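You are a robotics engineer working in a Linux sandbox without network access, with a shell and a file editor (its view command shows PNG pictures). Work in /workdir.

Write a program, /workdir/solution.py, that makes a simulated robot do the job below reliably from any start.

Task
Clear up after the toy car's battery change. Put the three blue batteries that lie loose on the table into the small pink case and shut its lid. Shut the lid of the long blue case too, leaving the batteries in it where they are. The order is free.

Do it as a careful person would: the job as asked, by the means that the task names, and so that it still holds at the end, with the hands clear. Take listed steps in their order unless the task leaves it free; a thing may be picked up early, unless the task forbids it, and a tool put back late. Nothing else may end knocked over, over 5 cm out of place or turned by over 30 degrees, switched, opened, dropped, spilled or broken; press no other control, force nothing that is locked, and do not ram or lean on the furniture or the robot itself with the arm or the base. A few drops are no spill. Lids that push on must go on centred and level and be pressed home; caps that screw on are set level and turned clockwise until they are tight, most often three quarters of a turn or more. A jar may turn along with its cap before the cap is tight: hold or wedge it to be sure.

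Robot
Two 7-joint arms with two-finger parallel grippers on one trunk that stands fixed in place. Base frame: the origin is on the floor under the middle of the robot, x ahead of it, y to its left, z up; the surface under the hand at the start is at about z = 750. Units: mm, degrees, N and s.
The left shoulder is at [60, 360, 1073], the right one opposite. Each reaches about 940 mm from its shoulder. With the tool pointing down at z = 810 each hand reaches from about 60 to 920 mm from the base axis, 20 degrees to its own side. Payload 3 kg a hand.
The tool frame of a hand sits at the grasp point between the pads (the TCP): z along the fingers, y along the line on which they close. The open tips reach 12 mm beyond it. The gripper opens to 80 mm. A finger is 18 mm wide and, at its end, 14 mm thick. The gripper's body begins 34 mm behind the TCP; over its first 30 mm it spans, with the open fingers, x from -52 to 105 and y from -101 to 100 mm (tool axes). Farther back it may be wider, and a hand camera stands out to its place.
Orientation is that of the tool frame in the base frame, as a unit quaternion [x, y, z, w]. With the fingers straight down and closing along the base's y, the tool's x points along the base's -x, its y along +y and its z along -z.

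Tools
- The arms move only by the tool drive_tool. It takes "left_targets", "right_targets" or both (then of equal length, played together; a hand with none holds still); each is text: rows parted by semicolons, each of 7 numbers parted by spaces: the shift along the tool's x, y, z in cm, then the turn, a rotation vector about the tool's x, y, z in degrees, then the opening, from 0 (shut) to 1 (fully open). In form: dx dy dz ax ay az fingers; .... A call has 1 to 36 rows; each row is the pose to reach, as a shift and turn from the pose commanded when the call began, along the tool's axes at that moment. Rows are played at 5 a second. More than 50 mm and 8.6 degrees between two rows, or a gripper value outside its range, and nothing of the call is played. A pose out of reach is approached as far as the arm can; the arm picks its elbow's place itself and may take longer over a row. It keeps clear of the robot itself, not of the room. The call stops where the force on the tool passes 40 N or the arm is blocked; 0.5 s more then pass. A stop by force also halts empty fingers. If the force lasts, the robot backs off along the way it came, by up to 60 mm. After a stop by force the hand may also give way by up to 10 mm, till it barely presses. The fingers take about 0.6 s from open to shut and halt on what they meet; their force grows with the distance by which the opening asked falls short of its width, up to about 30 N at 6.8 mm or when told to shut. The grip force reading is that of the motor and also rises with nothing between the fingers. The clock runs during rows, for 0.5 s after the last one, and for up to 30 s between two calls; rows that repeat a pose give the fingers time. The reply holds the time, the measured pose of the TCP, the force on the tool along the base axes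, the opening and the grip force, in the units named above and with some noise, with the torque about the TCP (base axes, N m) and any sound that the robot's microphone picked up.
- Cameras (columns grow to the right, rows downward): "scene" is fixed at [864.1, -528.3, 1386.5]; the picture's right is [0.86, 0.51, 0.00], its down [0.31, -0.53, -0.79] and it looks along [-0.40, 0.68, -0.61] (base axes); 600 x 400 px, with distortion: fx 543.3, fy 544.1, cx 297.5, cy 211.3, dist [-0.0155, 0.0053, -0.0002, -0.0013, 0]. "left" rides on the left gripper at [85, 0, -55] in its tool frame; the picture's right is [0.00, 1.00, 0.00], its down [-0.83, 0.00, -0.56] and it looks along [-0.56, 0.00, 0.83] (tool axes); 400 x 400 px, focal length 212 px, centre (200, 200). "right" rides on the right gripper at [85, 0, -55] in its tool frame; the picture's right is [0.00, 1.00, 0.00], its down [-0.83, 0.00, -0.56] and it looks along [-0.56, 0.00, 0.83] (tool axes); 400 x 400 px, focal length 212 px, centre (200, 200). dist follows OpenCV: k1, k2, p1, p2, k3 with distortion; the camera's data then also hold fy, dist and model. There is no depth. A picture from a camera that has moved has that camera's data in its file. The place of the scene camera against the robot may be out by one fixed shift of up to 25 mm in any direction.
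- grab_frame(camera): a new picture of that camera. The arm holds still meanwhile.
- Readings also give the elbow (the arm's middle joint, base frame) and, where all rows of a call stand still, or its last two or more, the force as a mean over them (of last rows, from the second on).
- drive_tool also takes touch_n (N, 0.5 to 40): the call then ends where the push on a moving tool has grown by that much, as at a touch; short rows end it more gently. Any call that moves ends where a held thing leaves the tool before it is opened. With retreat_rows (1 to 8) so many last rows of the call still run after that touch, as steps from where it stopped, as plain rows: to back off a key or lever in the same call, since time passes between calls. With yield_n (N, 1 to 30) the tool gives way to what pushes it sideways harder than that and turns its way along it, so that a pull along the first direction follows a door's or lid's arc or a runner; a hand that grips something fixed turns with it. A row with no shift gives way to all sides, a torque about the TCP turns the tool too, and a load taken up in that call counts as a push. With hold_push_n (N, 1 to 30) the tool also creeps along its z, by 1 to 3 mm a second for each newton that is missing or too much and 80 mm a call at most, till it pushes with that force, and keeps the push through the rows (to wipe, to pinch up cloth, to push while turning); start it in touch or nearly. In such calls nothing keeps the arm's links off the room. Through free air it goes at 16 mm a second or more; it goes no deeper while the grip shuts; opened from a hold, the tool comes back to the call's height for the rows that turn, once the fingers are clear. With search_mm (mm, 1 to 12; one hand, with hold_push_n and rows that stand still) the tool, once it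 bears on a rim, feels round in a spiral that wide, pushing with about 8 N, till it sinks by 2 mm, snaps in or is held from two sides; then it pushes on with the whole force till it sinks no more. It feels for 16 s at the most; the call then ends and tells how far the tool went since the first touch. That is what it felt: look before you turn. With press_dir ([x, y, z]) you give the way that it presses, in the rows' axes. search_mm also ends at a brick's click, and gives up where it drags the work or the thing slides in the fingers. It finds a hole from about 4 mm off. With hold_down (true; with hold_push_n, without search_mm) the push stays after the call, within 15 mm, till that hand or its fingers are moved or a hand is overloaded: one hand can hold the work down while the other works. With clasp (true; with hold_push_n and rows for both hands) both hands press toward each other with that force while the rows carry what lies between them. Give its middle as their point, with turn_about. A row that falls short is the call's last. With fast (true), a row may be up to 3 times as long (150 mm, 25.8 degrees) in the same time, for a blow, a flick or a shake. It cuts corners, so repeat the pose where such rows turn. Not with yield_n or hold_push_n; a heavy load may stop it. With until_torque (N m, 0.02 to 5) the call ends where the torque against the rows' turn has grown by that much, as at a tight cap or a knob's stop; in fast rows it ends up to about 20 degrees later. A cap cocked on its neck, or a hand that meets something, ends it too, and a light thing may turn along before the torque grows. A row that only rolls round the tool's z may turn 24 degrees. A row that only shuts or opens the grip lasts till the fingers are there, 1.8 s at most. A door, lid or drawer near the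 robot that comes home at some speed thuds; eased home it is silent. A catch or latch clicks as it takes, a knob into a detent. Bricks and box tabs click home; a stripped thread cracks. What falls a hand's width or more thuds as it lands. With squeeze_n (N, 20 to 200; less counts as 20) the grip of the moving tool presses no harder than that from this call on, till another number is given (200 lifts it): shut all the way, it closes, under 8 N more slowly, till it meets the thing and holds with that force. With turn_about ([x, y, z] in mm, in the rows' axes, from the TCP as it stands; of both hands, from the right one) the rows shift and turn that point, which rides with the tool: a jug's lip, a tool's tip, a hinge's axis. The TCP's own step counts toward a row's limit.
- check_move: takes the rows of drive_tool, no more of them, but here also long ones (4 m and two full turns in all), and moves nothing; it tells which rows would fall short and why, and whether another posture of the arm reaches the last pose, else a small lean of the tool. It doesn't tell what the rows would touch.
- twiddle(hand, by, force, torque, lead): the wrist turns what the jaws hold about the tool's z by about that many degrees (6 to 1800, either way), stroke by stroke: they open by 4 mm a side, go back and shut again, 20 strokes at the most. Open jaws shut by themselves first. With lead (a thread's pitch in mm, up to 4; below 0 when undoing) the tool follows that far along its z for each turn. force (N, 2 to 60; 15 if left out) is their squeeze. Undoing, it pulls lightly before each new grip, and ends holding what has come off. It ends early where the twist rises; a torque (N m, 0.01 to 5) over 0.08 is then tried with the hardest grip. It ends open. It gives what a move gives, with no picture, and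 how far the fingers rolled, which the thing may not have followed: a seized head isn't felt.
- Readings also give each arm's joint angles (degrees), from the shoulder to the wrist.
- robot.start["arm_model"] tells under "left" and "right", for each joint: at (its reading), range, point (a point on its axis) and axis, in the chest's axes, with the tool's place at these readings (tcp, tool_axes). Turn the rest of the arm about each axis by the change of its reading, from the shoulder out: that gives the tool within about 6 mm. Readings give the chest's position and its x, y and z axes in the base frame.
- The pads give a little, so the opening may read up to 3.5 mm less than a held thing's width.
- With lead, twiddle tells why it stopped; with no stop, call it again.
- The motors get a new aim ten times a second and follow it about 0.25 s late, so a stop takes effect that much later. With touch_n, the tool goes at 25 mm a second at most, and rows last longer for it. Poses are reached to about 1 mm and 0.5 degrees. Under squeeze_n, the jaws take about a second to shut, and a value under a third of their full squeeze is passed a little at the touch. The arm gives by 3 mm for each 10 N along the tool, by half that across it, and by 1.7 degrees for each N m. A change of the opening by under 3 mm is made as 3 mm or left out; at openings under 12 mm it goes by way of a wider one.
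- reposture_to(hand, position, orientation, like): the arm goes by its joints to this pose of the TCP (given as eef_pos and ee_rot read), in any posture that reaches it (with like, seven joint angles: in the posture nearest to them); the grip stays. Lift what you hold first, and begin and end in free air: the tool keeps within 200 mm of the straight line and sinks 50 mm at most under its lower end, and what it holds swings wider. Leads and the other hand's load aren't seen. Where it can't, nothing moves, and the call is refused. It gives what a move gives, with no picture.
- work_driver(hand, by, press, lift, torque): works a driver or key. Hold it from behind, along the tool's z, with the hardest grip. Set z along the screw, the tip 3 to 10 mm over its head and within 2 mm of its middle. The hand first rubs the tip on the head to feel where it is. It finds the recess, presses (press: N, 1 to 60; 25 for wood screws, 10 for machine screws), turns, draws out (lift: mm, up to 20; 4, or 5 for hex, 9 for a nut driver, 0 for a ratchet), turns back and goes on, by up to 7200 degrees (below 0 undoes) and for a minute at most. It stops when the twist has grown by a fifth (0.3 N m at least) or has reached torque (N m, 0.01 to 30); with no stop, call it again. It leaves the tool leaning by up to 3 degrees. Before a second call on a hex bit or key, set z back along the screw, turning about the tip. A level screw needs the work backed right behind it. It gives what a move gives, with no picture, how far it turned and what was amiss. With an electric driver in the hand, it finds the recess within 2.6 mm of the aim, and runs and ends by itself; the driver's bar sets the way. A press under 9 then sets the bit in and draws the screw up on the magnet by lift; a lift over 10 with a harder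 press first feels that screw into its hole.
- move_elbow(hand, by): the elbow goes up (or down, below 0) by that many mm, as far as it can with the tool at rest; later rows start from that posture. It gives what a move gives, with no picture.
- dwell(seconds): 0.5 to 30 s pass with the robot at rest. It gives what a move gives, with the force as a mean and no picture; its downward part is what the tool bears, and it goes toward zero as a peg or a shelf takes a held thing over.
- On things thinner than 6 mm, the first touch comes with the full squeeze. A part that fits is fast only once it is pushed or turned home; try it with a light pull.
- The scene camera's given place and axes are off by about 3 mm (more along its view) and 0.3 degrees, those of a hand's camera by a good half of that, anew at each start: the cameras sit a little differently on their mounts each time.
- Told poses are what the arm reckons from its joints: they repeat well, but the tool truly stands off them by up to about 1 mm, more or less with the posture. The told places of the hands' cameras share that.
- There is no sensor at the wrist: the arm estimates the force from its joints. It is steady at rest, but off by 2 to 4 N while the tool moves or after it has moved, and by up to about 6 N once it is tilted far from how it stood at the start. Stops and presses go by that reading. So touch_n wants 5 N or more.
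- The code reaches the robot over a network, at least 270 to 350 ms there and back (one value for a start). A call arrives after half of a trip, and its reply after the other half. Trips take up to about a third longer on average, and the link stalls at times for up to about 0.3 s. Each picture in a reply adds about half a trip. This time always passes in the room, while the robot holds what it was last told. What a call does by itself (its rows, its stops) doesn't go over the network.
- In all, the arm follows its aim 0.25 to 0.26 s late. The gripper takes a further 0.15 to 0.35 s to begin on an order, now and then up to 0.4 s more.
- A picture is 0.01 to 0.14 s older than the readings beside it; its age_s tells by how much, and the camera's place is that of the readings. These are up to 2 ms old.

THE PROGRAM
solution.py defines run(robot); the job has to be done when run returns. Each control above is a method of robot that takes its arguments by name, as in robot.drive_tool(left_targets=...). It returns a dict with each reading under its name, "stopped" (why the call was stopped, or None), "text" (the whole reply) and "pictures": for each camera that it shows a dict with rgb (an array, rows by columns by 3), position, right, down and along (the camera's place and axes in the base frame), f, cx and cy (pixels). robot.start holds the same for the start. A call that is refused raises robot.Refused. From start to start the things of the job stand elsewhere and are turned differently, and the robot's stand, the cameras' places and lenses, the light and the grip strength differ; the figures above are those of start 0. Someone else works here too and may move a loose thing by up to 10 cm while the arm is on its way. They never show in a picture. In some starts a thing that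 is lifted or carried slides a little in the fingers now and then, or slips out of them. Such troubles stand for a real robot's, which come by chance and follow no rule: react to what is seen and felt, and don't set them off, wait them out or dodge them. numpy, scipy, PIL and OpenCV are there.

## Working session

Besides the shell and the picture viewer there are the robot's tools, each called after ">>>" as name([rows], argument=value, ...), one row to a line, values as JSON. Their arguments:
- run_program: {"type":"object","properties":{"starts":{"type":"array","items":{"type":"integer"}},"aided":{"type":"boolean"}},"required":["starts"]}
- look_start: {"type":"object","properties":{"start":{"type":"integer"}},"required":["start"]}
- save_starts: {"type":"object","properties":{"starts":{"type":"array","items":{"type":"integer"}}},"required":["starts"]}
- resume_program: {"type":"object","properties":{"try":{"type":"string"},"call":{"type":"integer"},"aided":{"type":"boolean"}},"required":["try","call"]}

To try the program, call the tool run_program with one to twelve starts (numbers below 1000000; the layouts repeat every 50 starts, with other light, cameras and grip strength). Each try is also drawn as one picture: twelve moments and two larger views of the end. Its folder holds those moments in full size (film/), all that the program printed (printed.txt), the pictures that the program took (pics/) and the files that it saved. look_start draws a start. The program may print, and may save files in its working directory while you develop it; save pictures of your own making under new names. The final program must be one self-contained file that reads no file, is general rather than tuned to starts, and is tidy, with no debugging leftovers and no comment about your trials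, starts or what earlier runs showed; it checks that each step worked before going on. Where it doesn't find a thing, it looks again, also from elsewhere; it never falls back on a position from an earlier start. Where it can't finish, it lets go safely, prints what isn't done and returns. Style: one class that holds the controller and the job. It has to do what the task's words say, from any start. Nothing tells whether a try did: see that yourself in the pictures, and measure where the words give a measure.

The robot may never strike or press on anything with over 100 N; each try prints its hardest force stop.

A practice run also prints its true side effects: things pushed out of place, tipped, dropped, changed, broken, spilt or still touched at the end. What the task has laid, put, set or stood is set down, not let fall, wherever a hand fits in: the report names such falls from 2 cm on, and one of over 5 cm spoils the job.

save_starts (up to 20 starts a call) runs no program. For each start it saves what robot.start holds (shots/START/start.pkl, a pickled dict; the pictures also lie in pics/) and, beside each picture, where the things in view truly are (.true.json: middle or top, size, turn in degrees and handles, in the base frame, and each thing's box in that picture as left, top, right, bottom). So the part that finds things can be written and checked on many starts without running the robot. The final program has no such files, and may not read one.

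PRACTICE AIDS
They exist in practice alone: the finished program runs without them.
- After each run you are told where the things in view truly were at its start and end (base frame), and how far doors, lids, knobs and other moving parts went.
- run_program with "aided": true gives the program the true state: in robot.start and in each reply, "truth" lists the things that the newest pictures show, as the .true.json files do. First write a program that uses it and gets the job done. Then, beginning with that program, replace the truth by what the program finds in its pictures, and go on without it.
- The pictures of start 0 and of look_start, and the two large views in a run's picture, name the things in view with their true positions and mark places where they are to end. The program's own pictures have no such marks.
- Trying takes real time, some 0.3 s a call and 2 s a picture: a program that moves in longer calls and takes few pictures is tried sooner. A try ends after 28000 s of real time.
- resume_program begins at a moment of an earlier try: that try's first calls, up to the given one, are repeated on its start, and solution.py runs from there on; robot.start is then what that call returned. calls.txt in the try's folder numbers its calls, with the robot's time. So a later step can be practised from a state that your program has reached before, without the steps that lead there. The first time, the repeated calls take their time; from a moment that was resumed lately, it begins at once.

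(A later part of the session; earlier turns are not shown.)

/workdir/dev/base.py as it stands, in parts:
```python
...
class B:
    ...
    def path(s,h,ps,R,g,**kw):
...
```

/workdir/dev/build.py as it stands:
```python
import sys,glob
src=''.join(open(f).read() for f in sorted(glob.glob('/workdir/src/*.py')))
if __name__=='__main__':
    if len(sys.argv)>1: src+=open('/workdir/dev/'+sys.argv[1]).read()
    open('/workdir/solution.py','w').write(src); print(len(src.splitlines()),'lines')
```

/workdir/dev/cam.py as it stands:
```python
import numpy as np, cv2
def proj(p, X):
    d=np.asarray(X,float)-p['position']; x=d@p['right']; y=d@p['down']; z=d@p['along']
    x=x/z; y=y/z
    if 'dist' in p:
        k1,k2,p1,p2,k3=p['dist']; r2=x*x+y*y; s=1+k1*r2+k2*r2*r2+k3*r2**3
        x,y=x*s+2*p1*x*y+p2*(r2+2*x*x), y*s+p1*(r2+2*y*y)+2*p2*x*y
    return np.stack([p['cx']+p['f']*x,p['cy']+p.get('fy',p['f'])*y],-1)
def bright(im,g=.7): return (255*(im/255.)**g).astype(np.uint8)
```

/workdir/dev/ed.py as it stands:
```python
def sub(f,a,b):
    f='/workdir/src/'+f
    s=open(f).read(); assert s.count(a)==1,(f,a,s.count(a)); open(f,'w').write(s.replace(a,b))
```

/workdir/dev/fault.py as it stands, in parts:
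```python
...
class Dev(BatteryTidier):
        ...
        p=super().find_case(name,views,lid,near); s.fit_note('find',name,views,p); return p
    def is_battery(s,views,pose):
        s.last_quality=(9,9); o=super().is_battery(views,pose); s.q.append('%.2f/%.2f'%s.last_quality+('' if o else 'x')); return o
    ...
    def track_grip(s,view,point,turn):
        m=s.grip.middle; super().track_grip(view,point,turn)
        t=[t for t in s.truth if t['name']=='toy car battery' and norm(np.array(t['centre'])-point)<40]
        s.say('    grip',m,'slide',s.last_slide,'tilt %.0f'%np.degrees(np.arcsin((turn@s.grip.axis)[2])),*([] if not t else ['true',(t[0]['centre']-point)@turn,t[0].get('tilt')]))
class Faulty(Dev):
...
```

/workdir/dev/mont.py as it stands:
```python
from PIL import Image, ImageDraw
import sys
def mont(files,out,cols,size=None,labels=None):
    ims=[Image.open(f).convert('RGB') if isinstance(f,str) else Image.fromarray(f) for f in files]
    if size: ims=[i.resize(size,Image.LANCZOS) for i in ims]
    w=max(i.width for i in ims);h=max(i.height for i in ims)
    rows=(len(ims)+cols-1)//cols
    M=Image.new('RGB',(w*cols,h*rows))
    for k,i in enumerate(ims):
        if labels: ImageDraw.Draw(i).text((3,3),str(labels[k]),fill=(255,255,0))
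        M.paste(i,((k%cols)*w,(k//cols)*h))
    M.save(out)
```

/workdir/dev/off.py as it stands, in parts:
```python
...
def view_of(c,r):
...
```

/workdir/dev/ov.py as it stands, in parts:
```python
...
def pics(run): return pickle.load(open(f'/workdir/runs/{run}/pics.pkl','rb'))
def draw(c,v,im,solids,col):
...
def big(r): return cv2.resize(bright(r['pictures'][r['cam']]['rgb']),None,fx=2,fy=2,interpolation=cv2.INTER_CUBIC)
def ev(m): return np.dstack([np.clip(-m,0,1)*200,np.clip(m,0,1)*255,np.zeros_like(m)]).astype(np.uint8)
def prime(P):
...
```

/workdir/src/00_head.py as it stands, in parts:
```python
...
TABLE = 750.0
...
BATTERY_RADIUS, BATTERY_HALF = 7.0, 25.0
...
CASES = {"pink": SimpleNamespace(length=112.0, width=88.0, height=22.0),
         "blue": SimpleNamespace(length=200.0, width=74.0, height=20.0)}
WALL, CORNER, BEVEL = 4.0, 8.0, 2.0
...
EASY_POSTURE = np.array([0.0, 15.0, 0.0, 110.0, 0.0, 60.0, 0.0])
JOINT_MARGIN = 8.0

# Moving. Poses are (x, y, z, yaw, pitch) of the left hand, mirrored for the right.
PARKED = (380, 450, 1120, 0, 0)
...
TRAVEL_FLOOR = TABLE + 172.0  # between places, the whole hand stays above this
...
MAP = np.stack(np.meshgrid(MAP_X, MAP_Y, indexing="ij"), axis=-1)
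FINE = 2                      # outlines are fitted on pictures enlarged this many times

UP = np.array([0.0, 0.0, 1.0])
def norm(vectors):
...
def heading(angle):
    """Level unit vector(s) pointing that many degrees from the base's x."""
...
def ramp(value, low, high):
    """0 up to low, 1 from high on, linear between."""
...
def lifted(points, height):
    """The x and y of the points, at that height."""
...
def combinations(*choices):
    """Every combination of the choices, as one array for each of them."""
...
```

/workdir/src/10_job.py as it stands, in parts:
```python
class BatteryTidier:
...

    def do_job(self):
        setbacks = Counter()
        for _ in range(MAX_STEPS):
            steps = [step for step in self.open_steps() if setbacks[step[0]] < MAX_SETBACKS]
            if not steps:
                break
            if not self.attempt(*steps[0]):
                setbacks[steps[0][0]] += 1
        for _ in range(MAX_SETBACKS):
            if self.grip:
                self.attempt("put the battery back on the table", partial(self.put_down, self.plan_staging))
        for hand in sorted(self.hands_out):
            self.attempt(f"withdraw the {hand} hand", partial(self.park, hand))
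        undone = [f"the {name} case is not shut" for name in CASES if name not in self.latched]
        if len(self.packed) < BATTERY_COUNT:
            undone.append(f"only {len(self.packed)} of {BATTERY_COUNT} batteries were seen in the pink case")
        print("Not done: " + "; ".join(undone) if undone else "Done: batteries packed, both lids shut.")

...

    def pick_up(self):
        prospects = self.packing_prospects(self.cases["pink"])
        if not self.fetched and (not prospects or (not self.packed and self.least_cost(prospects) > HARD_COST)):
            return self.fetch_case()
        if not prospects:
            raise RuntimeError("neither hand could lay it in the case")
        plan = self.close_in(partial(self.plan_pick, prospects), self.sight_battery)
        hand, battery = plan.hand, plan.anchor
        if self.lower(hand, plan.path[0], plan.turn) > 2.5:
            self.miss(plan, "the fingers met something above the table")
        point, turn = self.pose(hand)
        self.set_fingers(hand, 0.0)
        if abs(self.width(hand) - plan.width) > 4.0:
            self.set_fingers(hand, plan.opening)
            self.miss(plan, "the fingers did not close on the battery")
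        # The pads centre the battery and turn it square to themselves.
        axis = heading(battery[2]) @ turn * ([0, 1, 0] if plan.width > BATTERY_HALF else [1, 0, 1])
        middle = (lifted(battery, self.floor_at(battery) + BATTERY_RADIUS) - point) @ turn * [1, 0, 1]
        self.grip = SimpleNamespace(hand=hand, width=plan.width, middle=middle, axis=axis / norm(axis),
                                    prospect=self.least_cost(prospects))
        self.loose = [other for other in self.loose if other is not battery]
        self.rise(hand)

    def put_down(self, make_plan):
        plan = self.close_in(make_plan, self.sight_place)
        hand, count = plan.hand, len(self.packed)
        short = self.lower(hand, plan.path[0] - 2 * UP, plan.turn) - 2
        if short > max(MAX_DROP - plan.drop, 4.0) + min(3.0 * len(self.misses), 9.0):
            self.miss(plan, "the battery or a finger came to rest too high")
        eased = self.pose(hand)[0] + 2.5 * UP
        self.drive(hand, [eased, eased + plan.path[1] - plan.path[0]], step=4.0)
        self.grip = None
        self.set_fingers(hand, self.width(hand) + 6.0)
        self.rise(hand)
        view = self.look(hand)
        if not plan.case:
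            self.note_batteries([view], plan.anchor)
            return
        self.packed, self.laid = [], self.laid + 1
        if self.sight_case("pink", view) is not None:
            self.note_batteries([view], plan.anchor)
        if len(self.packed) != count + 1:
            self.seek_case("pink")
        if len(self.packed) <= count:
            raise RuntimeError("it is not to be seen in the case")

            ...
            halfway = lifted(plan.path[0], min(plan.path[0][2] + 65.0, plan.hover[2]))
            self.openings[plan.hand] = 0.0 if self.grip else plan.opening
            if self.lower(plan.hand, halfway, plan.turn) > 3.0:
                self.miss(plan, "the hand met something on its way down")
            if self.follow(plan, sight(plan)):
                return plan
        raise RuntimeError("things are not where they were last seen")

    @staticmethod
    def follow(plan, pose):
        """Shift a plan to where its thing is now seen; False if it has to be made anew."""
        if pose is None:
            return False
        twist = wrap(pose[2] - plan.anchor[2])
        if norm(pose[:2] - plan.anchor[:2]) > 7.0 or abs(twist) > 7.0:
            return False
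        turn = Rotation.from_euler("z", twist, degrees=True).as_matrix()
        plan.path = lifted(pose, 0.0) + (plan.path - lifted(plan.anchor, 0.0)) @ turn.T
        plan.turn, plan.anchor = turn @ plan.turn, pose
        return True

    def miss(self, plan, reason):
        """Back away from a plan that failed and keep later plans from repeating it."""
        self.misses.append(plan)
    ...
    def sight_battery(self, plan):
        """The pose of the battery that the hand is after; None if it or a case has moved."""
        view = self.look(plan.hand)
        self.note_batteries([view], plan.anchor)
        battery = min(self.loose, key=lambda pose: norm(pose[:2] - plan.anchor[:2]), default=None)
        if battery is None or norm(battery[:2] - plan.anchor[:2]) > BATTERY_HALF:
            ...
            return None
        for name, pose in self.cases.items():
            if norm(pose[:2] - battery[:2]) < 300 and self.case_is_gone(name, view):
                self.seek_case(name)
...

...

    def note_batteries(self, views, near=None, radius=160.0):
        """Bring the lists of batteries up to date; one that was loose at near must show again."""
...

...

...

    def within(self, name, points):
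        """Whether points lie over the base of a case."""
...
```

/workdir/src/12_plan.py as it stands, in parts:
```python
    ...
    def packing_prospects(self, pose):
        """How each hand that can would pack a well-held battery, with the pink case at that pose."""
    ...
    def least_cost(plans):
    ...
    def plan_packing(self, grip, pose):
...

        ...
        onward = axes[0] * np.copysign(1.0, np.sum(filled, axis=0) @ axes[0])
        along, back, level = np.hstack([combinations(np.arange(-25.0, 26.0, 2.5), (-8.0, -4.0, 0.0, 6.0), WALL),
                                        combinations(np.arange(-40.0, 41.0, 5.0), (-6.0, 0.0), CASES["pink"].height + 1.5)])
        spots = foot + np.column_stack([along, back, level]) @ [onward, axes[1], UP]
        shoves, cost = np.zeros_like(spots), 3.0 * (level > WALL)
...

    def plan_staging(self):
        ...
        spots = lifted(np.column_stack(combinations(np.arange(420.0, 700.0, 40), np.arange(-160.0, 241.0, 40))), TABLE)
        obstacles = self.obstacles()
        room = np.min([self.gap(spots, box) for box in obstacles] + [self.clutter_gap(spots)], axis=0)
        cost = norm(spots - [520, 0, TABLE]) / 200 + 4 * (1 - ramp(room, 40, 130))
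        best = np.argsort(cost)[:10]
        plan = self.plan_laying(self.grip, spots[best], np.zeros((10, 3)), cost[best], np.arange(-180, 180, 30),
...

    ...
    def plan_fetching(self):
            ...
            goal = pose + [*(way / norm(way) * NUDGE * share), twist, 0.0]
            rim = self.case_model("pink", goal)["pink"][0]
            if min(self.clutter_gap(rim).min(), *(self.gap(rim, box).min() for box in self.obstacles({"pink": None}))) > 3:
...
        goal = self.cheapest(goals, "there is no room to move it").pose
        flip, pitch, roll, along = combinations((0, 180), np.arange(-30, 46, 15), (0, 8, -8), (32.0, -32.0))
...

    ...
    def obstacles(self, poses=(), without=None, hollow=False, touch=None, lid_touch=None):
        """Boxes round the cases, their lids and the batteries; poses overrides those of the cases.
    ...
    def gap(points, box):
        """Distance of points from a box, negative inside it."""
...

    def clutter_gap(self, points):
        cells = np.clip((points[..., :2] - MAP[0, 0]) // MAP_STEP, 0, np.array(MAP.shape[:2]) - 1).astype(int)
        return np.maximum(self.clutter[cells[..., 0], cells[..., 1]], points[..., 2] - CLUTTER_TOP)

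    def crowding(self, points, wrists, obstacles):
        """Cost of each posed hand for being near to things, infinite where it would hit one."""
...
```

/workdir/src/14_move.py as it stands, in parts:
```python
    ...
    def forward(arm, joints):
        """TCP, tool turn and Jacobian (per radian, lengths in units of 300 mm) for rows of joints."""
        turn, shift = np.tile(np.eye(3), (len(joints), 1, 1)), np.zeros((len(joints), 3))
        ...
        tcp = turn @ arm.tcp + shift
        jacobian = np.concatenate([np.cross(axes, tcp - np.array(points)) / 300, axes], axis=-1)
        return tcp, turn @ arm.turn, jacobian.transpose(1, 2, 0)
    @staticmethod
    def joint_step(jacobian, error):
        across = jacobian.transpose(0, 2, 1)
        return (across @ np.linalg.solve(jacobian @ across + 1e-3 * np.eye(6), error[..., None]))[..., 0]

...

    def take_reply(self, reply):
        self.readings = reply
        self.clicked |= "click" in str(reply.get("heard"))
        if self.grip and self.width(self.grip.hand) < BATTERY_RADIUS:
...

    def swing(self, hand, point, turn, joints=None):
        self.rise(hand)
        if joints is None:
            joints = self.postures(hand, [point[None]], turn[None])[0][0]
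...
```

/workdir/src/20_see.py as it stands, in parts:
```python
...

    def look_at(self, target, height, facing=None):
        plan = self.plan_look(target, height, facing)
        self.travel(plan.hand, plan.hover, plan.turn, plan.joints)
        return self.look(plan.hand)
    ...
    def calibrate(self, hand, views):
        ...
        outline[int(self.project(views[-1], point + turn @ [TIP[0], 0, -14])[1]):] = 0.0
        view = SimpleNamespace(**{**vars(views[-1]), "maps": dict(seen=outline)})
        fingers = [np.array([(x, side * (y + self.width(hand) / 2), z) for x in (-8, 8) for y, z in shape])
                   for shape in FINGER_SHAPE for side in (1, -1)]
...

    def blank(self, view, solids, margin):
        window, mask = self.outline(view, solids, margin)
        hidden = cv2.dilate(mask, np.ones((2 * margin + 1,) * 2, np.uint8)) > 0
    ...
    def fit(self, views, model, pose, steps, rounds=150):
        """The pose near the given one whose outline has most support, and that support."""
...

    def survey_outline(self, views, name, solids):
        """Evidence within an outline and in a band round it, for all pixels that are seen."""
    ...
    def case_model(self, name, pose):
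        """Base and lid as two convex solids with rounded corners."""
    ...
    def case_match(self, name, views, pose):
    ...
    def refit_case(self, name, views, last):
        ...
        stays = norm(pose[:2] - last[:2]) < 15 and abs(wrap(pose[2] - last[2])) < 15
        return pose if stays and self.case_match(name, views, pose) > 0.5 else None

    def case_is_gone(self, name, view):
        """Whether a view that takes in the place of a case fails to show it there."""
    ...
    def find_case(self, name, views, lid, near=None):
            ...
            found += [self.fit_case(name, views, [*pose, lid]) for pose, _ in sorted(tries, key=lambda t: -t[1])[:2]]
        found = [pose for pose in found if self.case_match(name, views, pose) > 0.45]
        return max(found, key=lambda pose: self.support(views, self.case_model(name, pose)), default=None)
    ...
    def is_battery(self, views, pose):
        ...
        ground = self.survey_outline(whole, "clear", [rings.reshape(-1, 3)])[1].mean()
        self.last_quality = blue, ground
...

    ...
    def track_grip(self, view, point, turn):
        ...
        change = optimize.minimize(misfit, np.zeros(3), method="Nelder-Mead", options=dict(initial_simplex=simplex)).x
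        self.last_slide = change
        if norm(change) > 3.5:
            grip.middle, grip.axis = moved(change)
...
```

```bash
cd /workdir/dev; W=230; for a in "011_start14 0.36/0.88" "014_start177 0.47/0.58" "012_start69 0.49/0.90" "011_start12 0.57/0.74" "014_start173 0.58/1.00" "012_start59 0.34/0.17" "014_start173 0.18/1.00"; do set -- $a; W=230 ./lg $1 "$2" 2 0 | grep -v -E 'grip|refit'; done; cat > t1.py <<'E'
from ov import *
ims=[]
for run,k,pose in (('012_start59',17,[742,141,134,90.]),):
    P=pics(run); c=prime(P); r=P[k]; c.grip=r['grip']; v=view_of(c,r)
    im=big(r); e=ev(v.maps['pink'])
    for i in (im,e): draw(c,v,i,c.case_model('pink',np.array(pose))['pink'],(255,255,0))
    ims+=[im,e]
mont(ims,'m1.png',2,(500,500))
E
python t1.py
```

```text
#67 drive l 211.8 [763.2, 137.8, 832.2] [-162 -10 -5] F [2.1, 0.7, 0.3] w 32.1 
#68 pic22 left
 loose [763.2 136 17.7] packed [761.4 32.6 148.4] [779.2 61.6 149 ] 0.88/0.96 0.75/1.00 0.36/0.88 true [763 135 757 18 0] [760 32 761 146 7] [779 62 761 147 37]
#61 drive l 181.4 [702.7, 52.9, 831.5] [-153 -20 -0] F [1.0, 0.2, -1.3] w 31.6 
#62 pic20 left
 loose [701.4 51.2 206.4] packed [551.1 -28.2 242.4] [521.7 -16.1 248.5] 0.47/0.58 0.86/1.00 0.66/0.60 true [ 516 -21 761 -113 23] [ 699 50 757 -153 0] [ 550 -33 761 -112 29]
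#42 pic13 left
 loose [829.6 30.9 213.5] [526.7 113.7 73.3] packed [670.9 4 163.3] 0.98/0.99 0.49/0.90 true [668 4 761 163 6] [ 829 31 757 -148 0] [527 115 757 67 0]
#61 drive l 165.2 [704.5, 145.9, 830.9] [-110 -10 -0] F [-0.9, 0.1, -0.4] w 31.8 
#62 pic20 left
 loose [703.7 145.6 69.6] packed [689.6 -12.2 66.2] [655.9 2.2 66.6] 0.82/0.90 0.57/0.74 9.00/9.00x true [690 -13 761 68 58] [704 146 757 70 0] [656 1 761 68 1]
#57 pic18 right
 loose [627.4 77.3 301.1] packed [730.2 -24.1 100.2] [765 -14 98.3] 0.96/0.93 0.96/0.99 0.58/1.00 true [626 78 757 -58 0] [729 -23 761 100 6] [764 -12 761 98 39]
 find pink [742.2 142 133.2 90 ] true None match 0.94
 find blue [ 570.4 -249.6 -0.3 90 ] true [ 570 -250 0 90] match 0.87
 loose [456.2 1.2 89.3] [520.5 118.3 156.4] [676.2 -46.3 317.2] packed 0.91/0.99 0.91/1.00 0.91/1.00 0.42/-1.00x 0.34/0.17x 0.36/-1.00x 0.12/-0.16x true [677 -48 757 -44 0] [520 118 757 156 0] [456 1 757 89 0]
#58 repos r 185.8 [626.5, 77.7, 935.0] [-47 -10 -0] F [-0.2, -0.7, -0.2] w 19.0 
#59 pic19 right
 loose [624.6 78.3 302.8] packed [730.2 -24.1 100.2] [765 -14 98.3] 0.97/1.00 0.18/1.00x true [626 78 757 -58 0] [729 -23 761 100 6] [764 -12 761 98 39]
```

View /workdir/dev/m1.png

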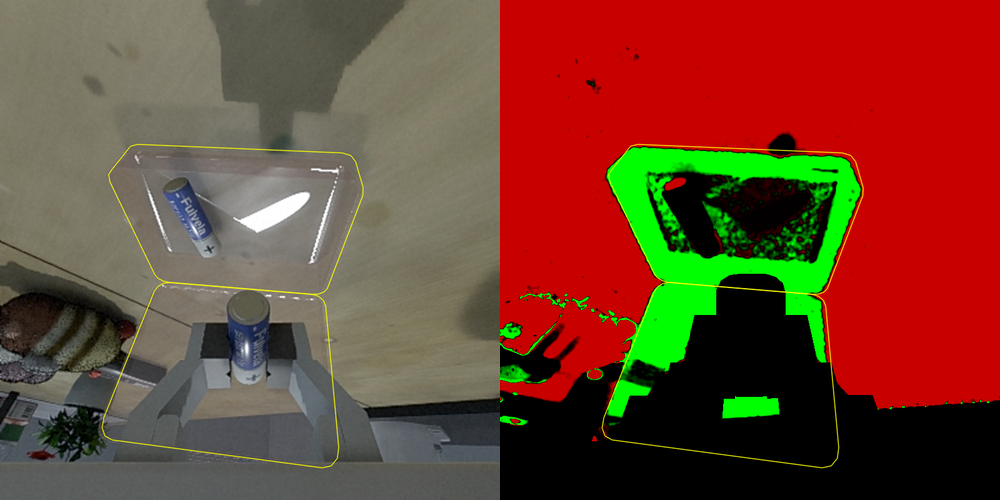

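```bash
cd /workdir/dev; python - <<'E'
from ed import sub
import re
sub('20_see.py','self.case_match(name, views, pose) > 0.5 else None','self.case_match(name, views, pose) > GOOD_MATCH else None')
sub('20_see.py','self.case_match(name, views, pose) > 0.45]','self.case_match(name, views, pose) > GOOD_MATCH]')
sub('00_head.py','FINE = 2 ','GOOD_MATCH = 0.42             # of an outline to a picture, where 1 is perfect\nFINE = 2 ')
sub('20_see.py','''        self.last_quality = blue, ground
        return blue > 0.35 and (self.within("pink", pose) or ground > 0.0)''','''        return blue > 0.35 and (self.within("pink", pose) or blue + ground > 0.7)''')
sub('20_see.py','''        self.last_slide = change
''','')
s=open('/workdir/src/20_see.py').read().replace('survey_outline','outline_evidence'); open('/workdir/src/20_see.py','w').write(s)
sub('10_job.py','''            if norm(pose[:2] - battery[:2]) < 300 and self.case_is_gone(name, view):''','''            if pose is not None and norm(pose[:2] - battery[:2]) < 300 and self.case_is_gone(name, view):''')
for f in ('tail.py','fault.py'):
    s=open(f).read()
    a=s.index('    def is_battery'); b=s.index('    def note_batteries')
    s=s[:a]+s[b:]
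    s=s.replace("'slide',s.last_slide,","'->',s.grip.middle,")
    open(f,'w').write(s)
E
python build.py; awk 'length>118{print FILENAME":"FNR": "length": "$0}' ../src/*.py; python - <<'E'
import ast,re
s=open('/workdir/solution.py').read(); t=ast.parse(s)
names=[n.id for a in t.body if isinstance(a,ast.Assign) for n in ast.walk(a.targets[0]) if isinstance(n,ast.Name)]+[n.name for n in ast.walk(t) if isinstance(n,ast.FunctionDef)]
print('unused',[n for n in names if len(re.findall(r'\b'+n+r'\b',s))<2])
print([a for a in set(re.findall(r'self\.(\w+)',s)) if len(re.findall(r'\b'+a+r'\b',s))<2])
E
```

```text
1154 lines
../src/12_plan.py:55: 124:                                         combinations(np.arange(-40.0, 41.0, 5.0), (-6.0, 0.0), CASES["pink"].height + 1.5)])
../src/12_plan.py:61: 120:             aslant = sum(abs(heading(other[2]) @ onward) * 2 * (BATTERY_HALF - BATTERY_RADIUS) for other in self.packed)
../src/12_plan.py:69: 119:         spots = lifted(np.column_stack(combinations(np.arange(420.0, 700.0, 40), np.arange(-160.0, 241.0, 40))), TABLE)
../src/12_plan.py:107: 123:             if min(self.clutter_gap(rim).min(), *(self.gap(rim, box).min() for box in self.obstacles({"pink": None}))) > 3:
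../src/12_plan.py:108: 126:                 goals.append(SimpleNamespace(pose=goal, cost=self.least_cost(self.packing_prospects(goal)) + abs(twist) / 50))
../src/12_plan.py:170: 120:         repeat = sum(2 * np.exp(-(norm(path[:, 0] - miss.path[0]) / 8) ** 2 - (norm(norm(turn - miss.turn)) / 0.4) ** 2)
../src/12_plan.py:183: 120:                 hover = lifted(path[batch, 0], np.maximum(path[batch, 0, 2], TRAVEL_FLOOR - points[..., 2].min(axis=1)))
../src/12_plan.py:205: 123:             return points[~((points[:, None] > boxes[:, 0] - [0, 0, 1]) & (points[:, None] < boxes[:, 1])).all(-1).any(-1)]
../src/14_move.py:54: 122:                 error = np.hstack([(points - tcp) / 300, Rotation.from_matrix(turn @ now.transpose(0, 2, 1)).as_rotvec()])
../src/14_move.py:63: 128:             costs.append(np.where(norm(error) > 3e-3, np.inf, 1 - ramp(room, 0, 15) + abs(joints[:, [2, 4]]).sum(axis=1) / 150))
../src/14_move.py:69: 122:         return np.array(self.readings[f"{hand}_eef_pos"]), Rotation.from_quat(self.readings[f"{hand}_ee_rot"]).as_matrix()
../src/20_see.py:281: 119:             poses[k] = self.fit(views, partial(self.lying_model, floor, beside=beside), poses[k], (3, 1), rounds=80)[0]
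../src/20_see.py:307: 126:         view = SimpleNamespace(**{**vars(view), "maps": dict(seen=2 * np.maximum(view.maps["label"], 0) - view.maps["seen"])})
unused ['run', '__init__']
[]
```

```bash
cd /workdir/dev; python - <<'E'
from ed import sub
sub('12_plan.py','''        along, back, level = np.hstack([combinations(np.arange(-25.0, 26.0, 2.5), (-8.0, -4.0, 0.0, 6.0), WALL),
                                        combinations(np.arange(-40.0, 41.0, 5.0), (-6.0, 0.0), CASES["pink"].height + 1.5)])
''','''        on_floor = combinations(np.arange(-25.0, 26.0, 2.5), (-8.0, -4.0, 0.0, 6.0), WALL)
        at_rim = combinations(np.arange(-40.0, 41.0, 5.0), (-6.0, 0.0), CASES["pink"].height + 1.5)
        along, back, level = np.hstack([on_floor, at_rim])
''')
sub('12_plan.py','''            aslant = sum(abs(heading(other[2]) @ onward) * 2 * (BATTERY_HALF - BATTERY_RADIUS) for other in self.packed)
''','''            aslant = 2 * (BATTERY_HALF - BATTERY_RADIUS) * abs(heading(self.packed[0][2]) @ onward)
''')
sub('12_plan.py','''        spots = lifted(np.column_stack(combinations(np.arange(420.0, 700.0, 40), np.arange(-160.0, 241.0, 40))), TABLE)
''','''        spots = np.column_stack(combinations(np.arange(420.0, 700.0, 40), np.arange(-160.0, 241.0, 40), TABLE))
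''')
sub('12_plan.py','''        obstacles = self.obstacles()
        room = np.min([self.gap(spots, box) for box in obstacles] + [self.clutter_gap(spots)], axis=0)
        cost = norm(spots - [520, 0, TABLE]) / 200 + 4 * (1 - ramp(room, 40, 130))
''','''        obstacles = self.obstacles()
        cost = norm(spots - [520, 0, TABLE]) / 200 + 4 * (1 - ramp(self.room(spots, obstacles), 40, 130))
''')
sub('12_plan.py','''            rim = self.case_model("pink", goal)["pink"][0]
            if min(self.clutter_gap(rim).min(), *(self.gap(rim, box).min() for box in self.obstacles({"pink": None}))) > 3:
                goals.append(SimpleNamespace(pose=goal, cost=self.least_cost(self.packing_prospects(goal)) + abs(twist) / 50))
''','''            if self.room(self.case_model("pink", goal)["pink"][0], self.obstacles({"pink": None})).min() > 3:
                cost = self.least_cost(self.packing_prospects(goal)) + abs(twist) / 50
                goals.append(SimpleNamespace(pose=goal, cost=cost))
''')
sub('12_plan.py','''    def crowding(self, points, wrists, obstacles):''','''    def room(self, points, obstacles):
        """Distance of points from the nearest obstacle or clutter."""
        return np.min([self.clutter_gap(points), *(self.gap(points, box) for box in obstacles)], axis=0)

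    def crowding(self, points, wrists, obstacles):''')
sub('12_plan.py','''        repeat = sum(2 * np.exp(-(norm(path[:, 0] - miss.path[0]) / 8) ** 2 - (norm(norm(turn - miss.turn)) / 0.4) ** 2)
                     for miss in self.misses)
''','''        repeat = sum(2 * np.exp(-(norm(path[:, 0] - miss.path[0]) / 8) ** 2
                                - (norm(norm(turn - miss.turn)) / 0.4) ** 2) for miss in self.misses)
''')
sub('12_plan.py','''                hover = lifted(path[batch, 0], np.maximum(path[batch, 0, 2], TRAVEL_FLOOR - points[..., 2].min(axis=1)))
''','''                clear_height = TRAVEL_FLOOR - points[..., 2].min(axis=1)
                hover = lifted(path[batch, 0], np.maximum(path[batch, 0, 2], clear_height))
''')
sub('12_plan.py','''            return points[~((points[:, None] > boxes[:, 0] - [0, 0, 1]) & (points[:, None] < boxes[:, 1])).all(-1).any(-1)]
''','''            buried = (points[:, None] > boxes[:, 0] - UP) & (points[:, None] < boxes[:, 1])
            return points[~buried.all(axis=-1).any(axis=-1)]
''')
sub('14_move.py','''                error = np.hstack([(points - tcp) / 300, Rotation.from_matrix(turn @ now.transpose(0, 2, 1)).as_rotvec()])
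''','''                askew = Rotation.from_matrix(turn @ now.transpose(0, 2, 1)).as_rotvec()
                error = np.hstack([(points - tcp) / LEVER, askew])
''')
sub('14_move.py','''            costs.append(np.where(norm(error) > 3e-3, np.inf, 1 - ramp(room, 0, 15) + abs(joints[:, [2, 4]]).sum(axis=1) / 150))
''','''            strain = 1 - ramp(room, 0, 15) + abs(joints[:, [2, 4]]).sum(axis=1) / 150
            costs.append(np.where(norm(error) > 3e-3, np.inf, strain))
''')
sub('14_move.py','tcp - np.array(points)) / 300, axes]','tcp - np.array(points)) / LEVER, axes]')
sub('14_move.py','(per radian, lengths in units of 300 mm)','(per radian, lengths in levers)')
sub('00_head.py','JOINT_MARGIN = 8.0\n','JOINT_MARGIN = 8.0\nLEVER = 300.0                # the length that counts as much as a radian\n')
sub('14_move.py','''        return np.array(self.readings[f"{hand}_eef_pos"]), Rotation.from_quat(self.readings[f"{hand}_ee_rot"]).as_matrix()
''','''        turn = Rotation.from_quat(self.readings[f"{hand}_ee_rot"]).as_matrix()
        return np.array(self.readings[f"{hand}_eef_pos"]), turn
''')
sub('20_see.py','''            poses[k] = self.fit(views, partial(self.lying_model, floor, beside=beside), poses[k], (3, 1), rounds=80)[0]
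''','''            model = partial(self.lying_model, floor, beside=beside)
            poses[k] = self.fit(views, model, poses[k], (3, 1), rounds=80)[0]
''')
sub('20_see.py','''        view = SimpleNamespace(**{**vars(view), "maps": dict(seen=2 * np.maximum(view.maps["label"], 0) - view.maps["seen"])})
''','''        view = self.with_evidence(view, 2 * np.maximum(view.maps["label"], 0) - view.maps["seen"])
''')
sub('20_see.py','''        view = SimpleNamespace(**{**vars(views[-1]), "maps": dict(seen=outline)})
''','''        view = self.with_evidence(views[-1], outline)
''')
sub('20_see.py','''    def blank(self, view, solids, margin):
''','''    @staticmethod
    def with_evidence(view, evidence):
        """A copy of a view that has this as its only map."""
        return SimpleNamespace(**{**vars(view), "maps": dict(seen=evidence)})

    def blank(self, view, solids, margin):
        """Mark what some solids cover as hidden."""
''')
sub('10_job.py','''    def do_job(self):
''','''    def do_job(self):
        """Work off the open steps, retrying those that fail; then let go, withdraw and report."""
''')
sub('10_job.py','''    def pick_up(self):
''','''    def pick_up(self):
        """Grasp and lift the handiest loose battery, unless the pink case must first come nearer."""
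''')
sub('10_job.py','''    def put_down(self, make_plan):
''','''    def put_down(self, make_plan):
        """Set the held battery down as planned, and look whether it lies there."""
''')
sub('12_plan.py','''    def clutter_gap(self, points):
''','''    def clutter_gap(self, points):
        """Distance of points from the things on the table that are no part of the job."""
''')
sub('14_move.py','''    def joint_step(jacobian, error):
''','''    def joint_step(jacobian, error):
        """The damped least-squares change of the joints."""
''')
sub('14_move.py','''    def take_reply(self, reply):
''','''    def take_reply(self, reply):
        """Keep the readings of a move, listening for a latch and feeling for a lost battery."""
''')
sub('14_move.py','''    def swing(self, hand, point, turn, joints=None):
''','''    def swing(self, hand, point, turn, joints=None):
        """Rise, then go to a pose by the joints."""
''')
sub('20_see.py','''    def look_at(self, target, height, facing=None):
''','''    def look_at(self, target, height, facing=None):
        """A view of a place from that height, if possible from in front of a lid with that heading."""
''')
E
python build.py; awk 'length>118{print FILENAME":"FNR": "length}' ../src/*.py; sed -n 18,70p ../solution.py; OMP_NUM_THREADS=1 python tplan.py 18 3; OMP_NUM_THREADS=1 python tpack.py 009_start8 | head -4
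```

```text
1179 lines
from scipy.spatial.transform import Rotation

# The things of the job.
TABLE = 750.0
BATTERY_COUNT = 3
BATTERY_RADIUS, BATTERY_HALF = 7.0, 25.0
WHITE_FROM = 9.0             # where the white end begins, from the battery's middle
CASES = {"pink": SimpleNamespace(length=112.0, width=88.0, height=22.0),
         "blue": SimpleNamespace(length=200.0, width=74.0, height=20.0)}
WALL, CORNER, BEVEL = 4.0, 8.0, 2.0
LID_DEPTH, TAB_HALF, TAB_REACH = 9.0, 12.0, 5.0   # the tab is the latch in the middle of the lid's front
LID_STOP = 95.0
CLUTTER_TOP = TABLE + 65.0   # what else lies on the table is taken to be this high

# The robot. Boxes are pairs of corners in the tool frame, a finger's from the face of its pad.
HANDS = {"left": 1.0, "right": -1.0}
FINGER_BOXES = np.array([[[-9, 0, -8], [9, 14, 12]], [[-10, 4, -18], [10, 18, -8]],
                         [[-10, 8, -34], [10, 27, -18]]], float)
BODY_BOXES = np.array([[[-24, -102, -56], [24, 102, -34]], [[-28, -102, -78], [28, 102, -56]],
                       [[-32, -102, -112], [32, 102, -78]], [[-52, -16, -80], [-28, 16, -45]],
                       [[78, -14, -82], [107, 14, -49]], [[30, -8, -98], [80, 8, -68]],
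                       [[-44, -44, -160], [44, 90, -107]]], float)
TIP = FINGER_BOXES[0, 1]
FINGER_SHAPE = np.array([[(0.4, 9.9), (15.3, 9.9), (15.3, -4.6), (0.4, -4.6)],      # (y, z) as it is seen
                         [(6.6, -4.6), (15.3, -4.6), (32.3, -24.0), (15.0, -24.0)]])
FULL_OPENING = 80.0
CAMERA_PLACE, CAMERA_AXIS = np.array([85.0, 0.0, -55.0]), np.array([-0.56, 0.0, 0.83])
WRIST_BACK, WRIST_ASIDE, WRIST_RADIUS = 207.0, 88.0, 65.0
EASY_STRETCH, FULL_STRETCH = 660.0, 714.0    # from the shoulder to the wrist
EASY_POSTURE = np.array([0.0, 15.0, 0.0, 110.0, 0.0, 60.0, 0.0])
JOINT_MARGIN = 8.0
LEVER = 300.0                # the length that counts as much as a radian

# Moving. Poses are (x, y, z, yaw, pitch) of the left hand, mirrored for the right.
PARKED = (380, 450, 1120, 0, 0)
SURVEYS = (((560, 260, 1120, 0, 15), (720, 260, 1100, 0, 25), (500, 40, 1120, 0, 15)),
           ((400, 330, 1060, 0, 30), (620, 380, 1060, 0, 10), (700, 120, 1040, 0, 5), (420, 80, 1060, 0, 30)))
TRAVEL_FLOOR = TABLE + 172.0  # between places, the whole hand stays above this
EASY_PITCH = -10.0            # leans the hand away from an open lid in front of it
TOUCH = 6.0
MAX_DROP = 16.0               # how far a battery may sink when it is let go
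NUDGE, NUDGE_TURN = 40.0, 22.0  # how far the pink case may be moved to bring it within reach
MAX_STEPS, MAX_SETBACKS = 40, 5
RELAY_COST = 3.0              # of setting a battery down in between, to take it better
HARD_COST, MAX_COST = 7.0, 20.0

# Seeing.
MAP_STEP = 2.0
MAP_X, MAP_Y = np.arange(200.0, 1100.0, MAP_STEP), np.arange(-640.0, 640.0, MAP_STEP)
MAP = np.stack(np.meshgrid(MAP_X, MAP_Y, indexing="ij"), axis=-1)
GOOD_MATCH = 0.42             # of an outline to a picture, where 1 is perfect
FINE = 2                      # outlines are fitted on pictures enlarged this many times

18 Br(0,0)0.3 FETCH8.4r(-15,0)0.8[-36.6 -16.1 -22.    0. ] |gr(-20,0)0.9s12 pr(-25,6)3.4u14 d2 |gr(-20,0)2.4s12 pr(-25,6)2.5u8 d2 |gr(-10,5)3.5s12 pr(-20,0)2.1u-22 d3 |Pl(-30,0)3.1 t111
3 Br(0,0)0.3 |gr(-20,0)0.7s0 pr(-25,0)2.7u17 d2 |gr(-20,0)0.7s0 pr(-25,0)1.8u7 d2 |AXl(-10,0)5.0s-90 STAGEl(0,0)0.1 |gr(-20,0)1.3s0 pr(-25,0)2.4u-24 d2 |Pl(0,0)0.7 t32
009_start8 16 case [-0.3  0.8  0.4  0.4] 0.74 n 1 1  [-0.7 -2.3 -0.2] 0.5s
009_start8 19 case [-0.2  0.8  0.4  0.4] 0.74 n 1 1  [-0.6 -2.1  0.6] 0.4s
009_start8 20 case [-0.1  1.4  0.6 -4.6] 0.75 n 1 1  [-0.7 -1.5  1.3] 0.4s
009_start8 21 case [-0.5  0.3 -0.4  0.4] 0.70 n 2 2  [ 0.5 -2.1  3.7] [-0.2 -1.6  4. ] 0.8s
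```

```bash
cd /workdir; ls; wc -l solution.py; cd dev; python build.py; cd ..; python -c "import solution; print('ok')"; ls runs | tail -20
```

```text
dev
pics
runs
shots
solution.py
src
start0
1179 solution.py
1179 lines
ok
012_start51
012_start55
012_start57
012_start59
012_start69
012_start71
012_start78
012_start79
013_start102
013_start110
013_start115
013_start122
014_start161
014_start163
014_start166
014_start167
014_start170
014_start173
014_start175
014_start177
```

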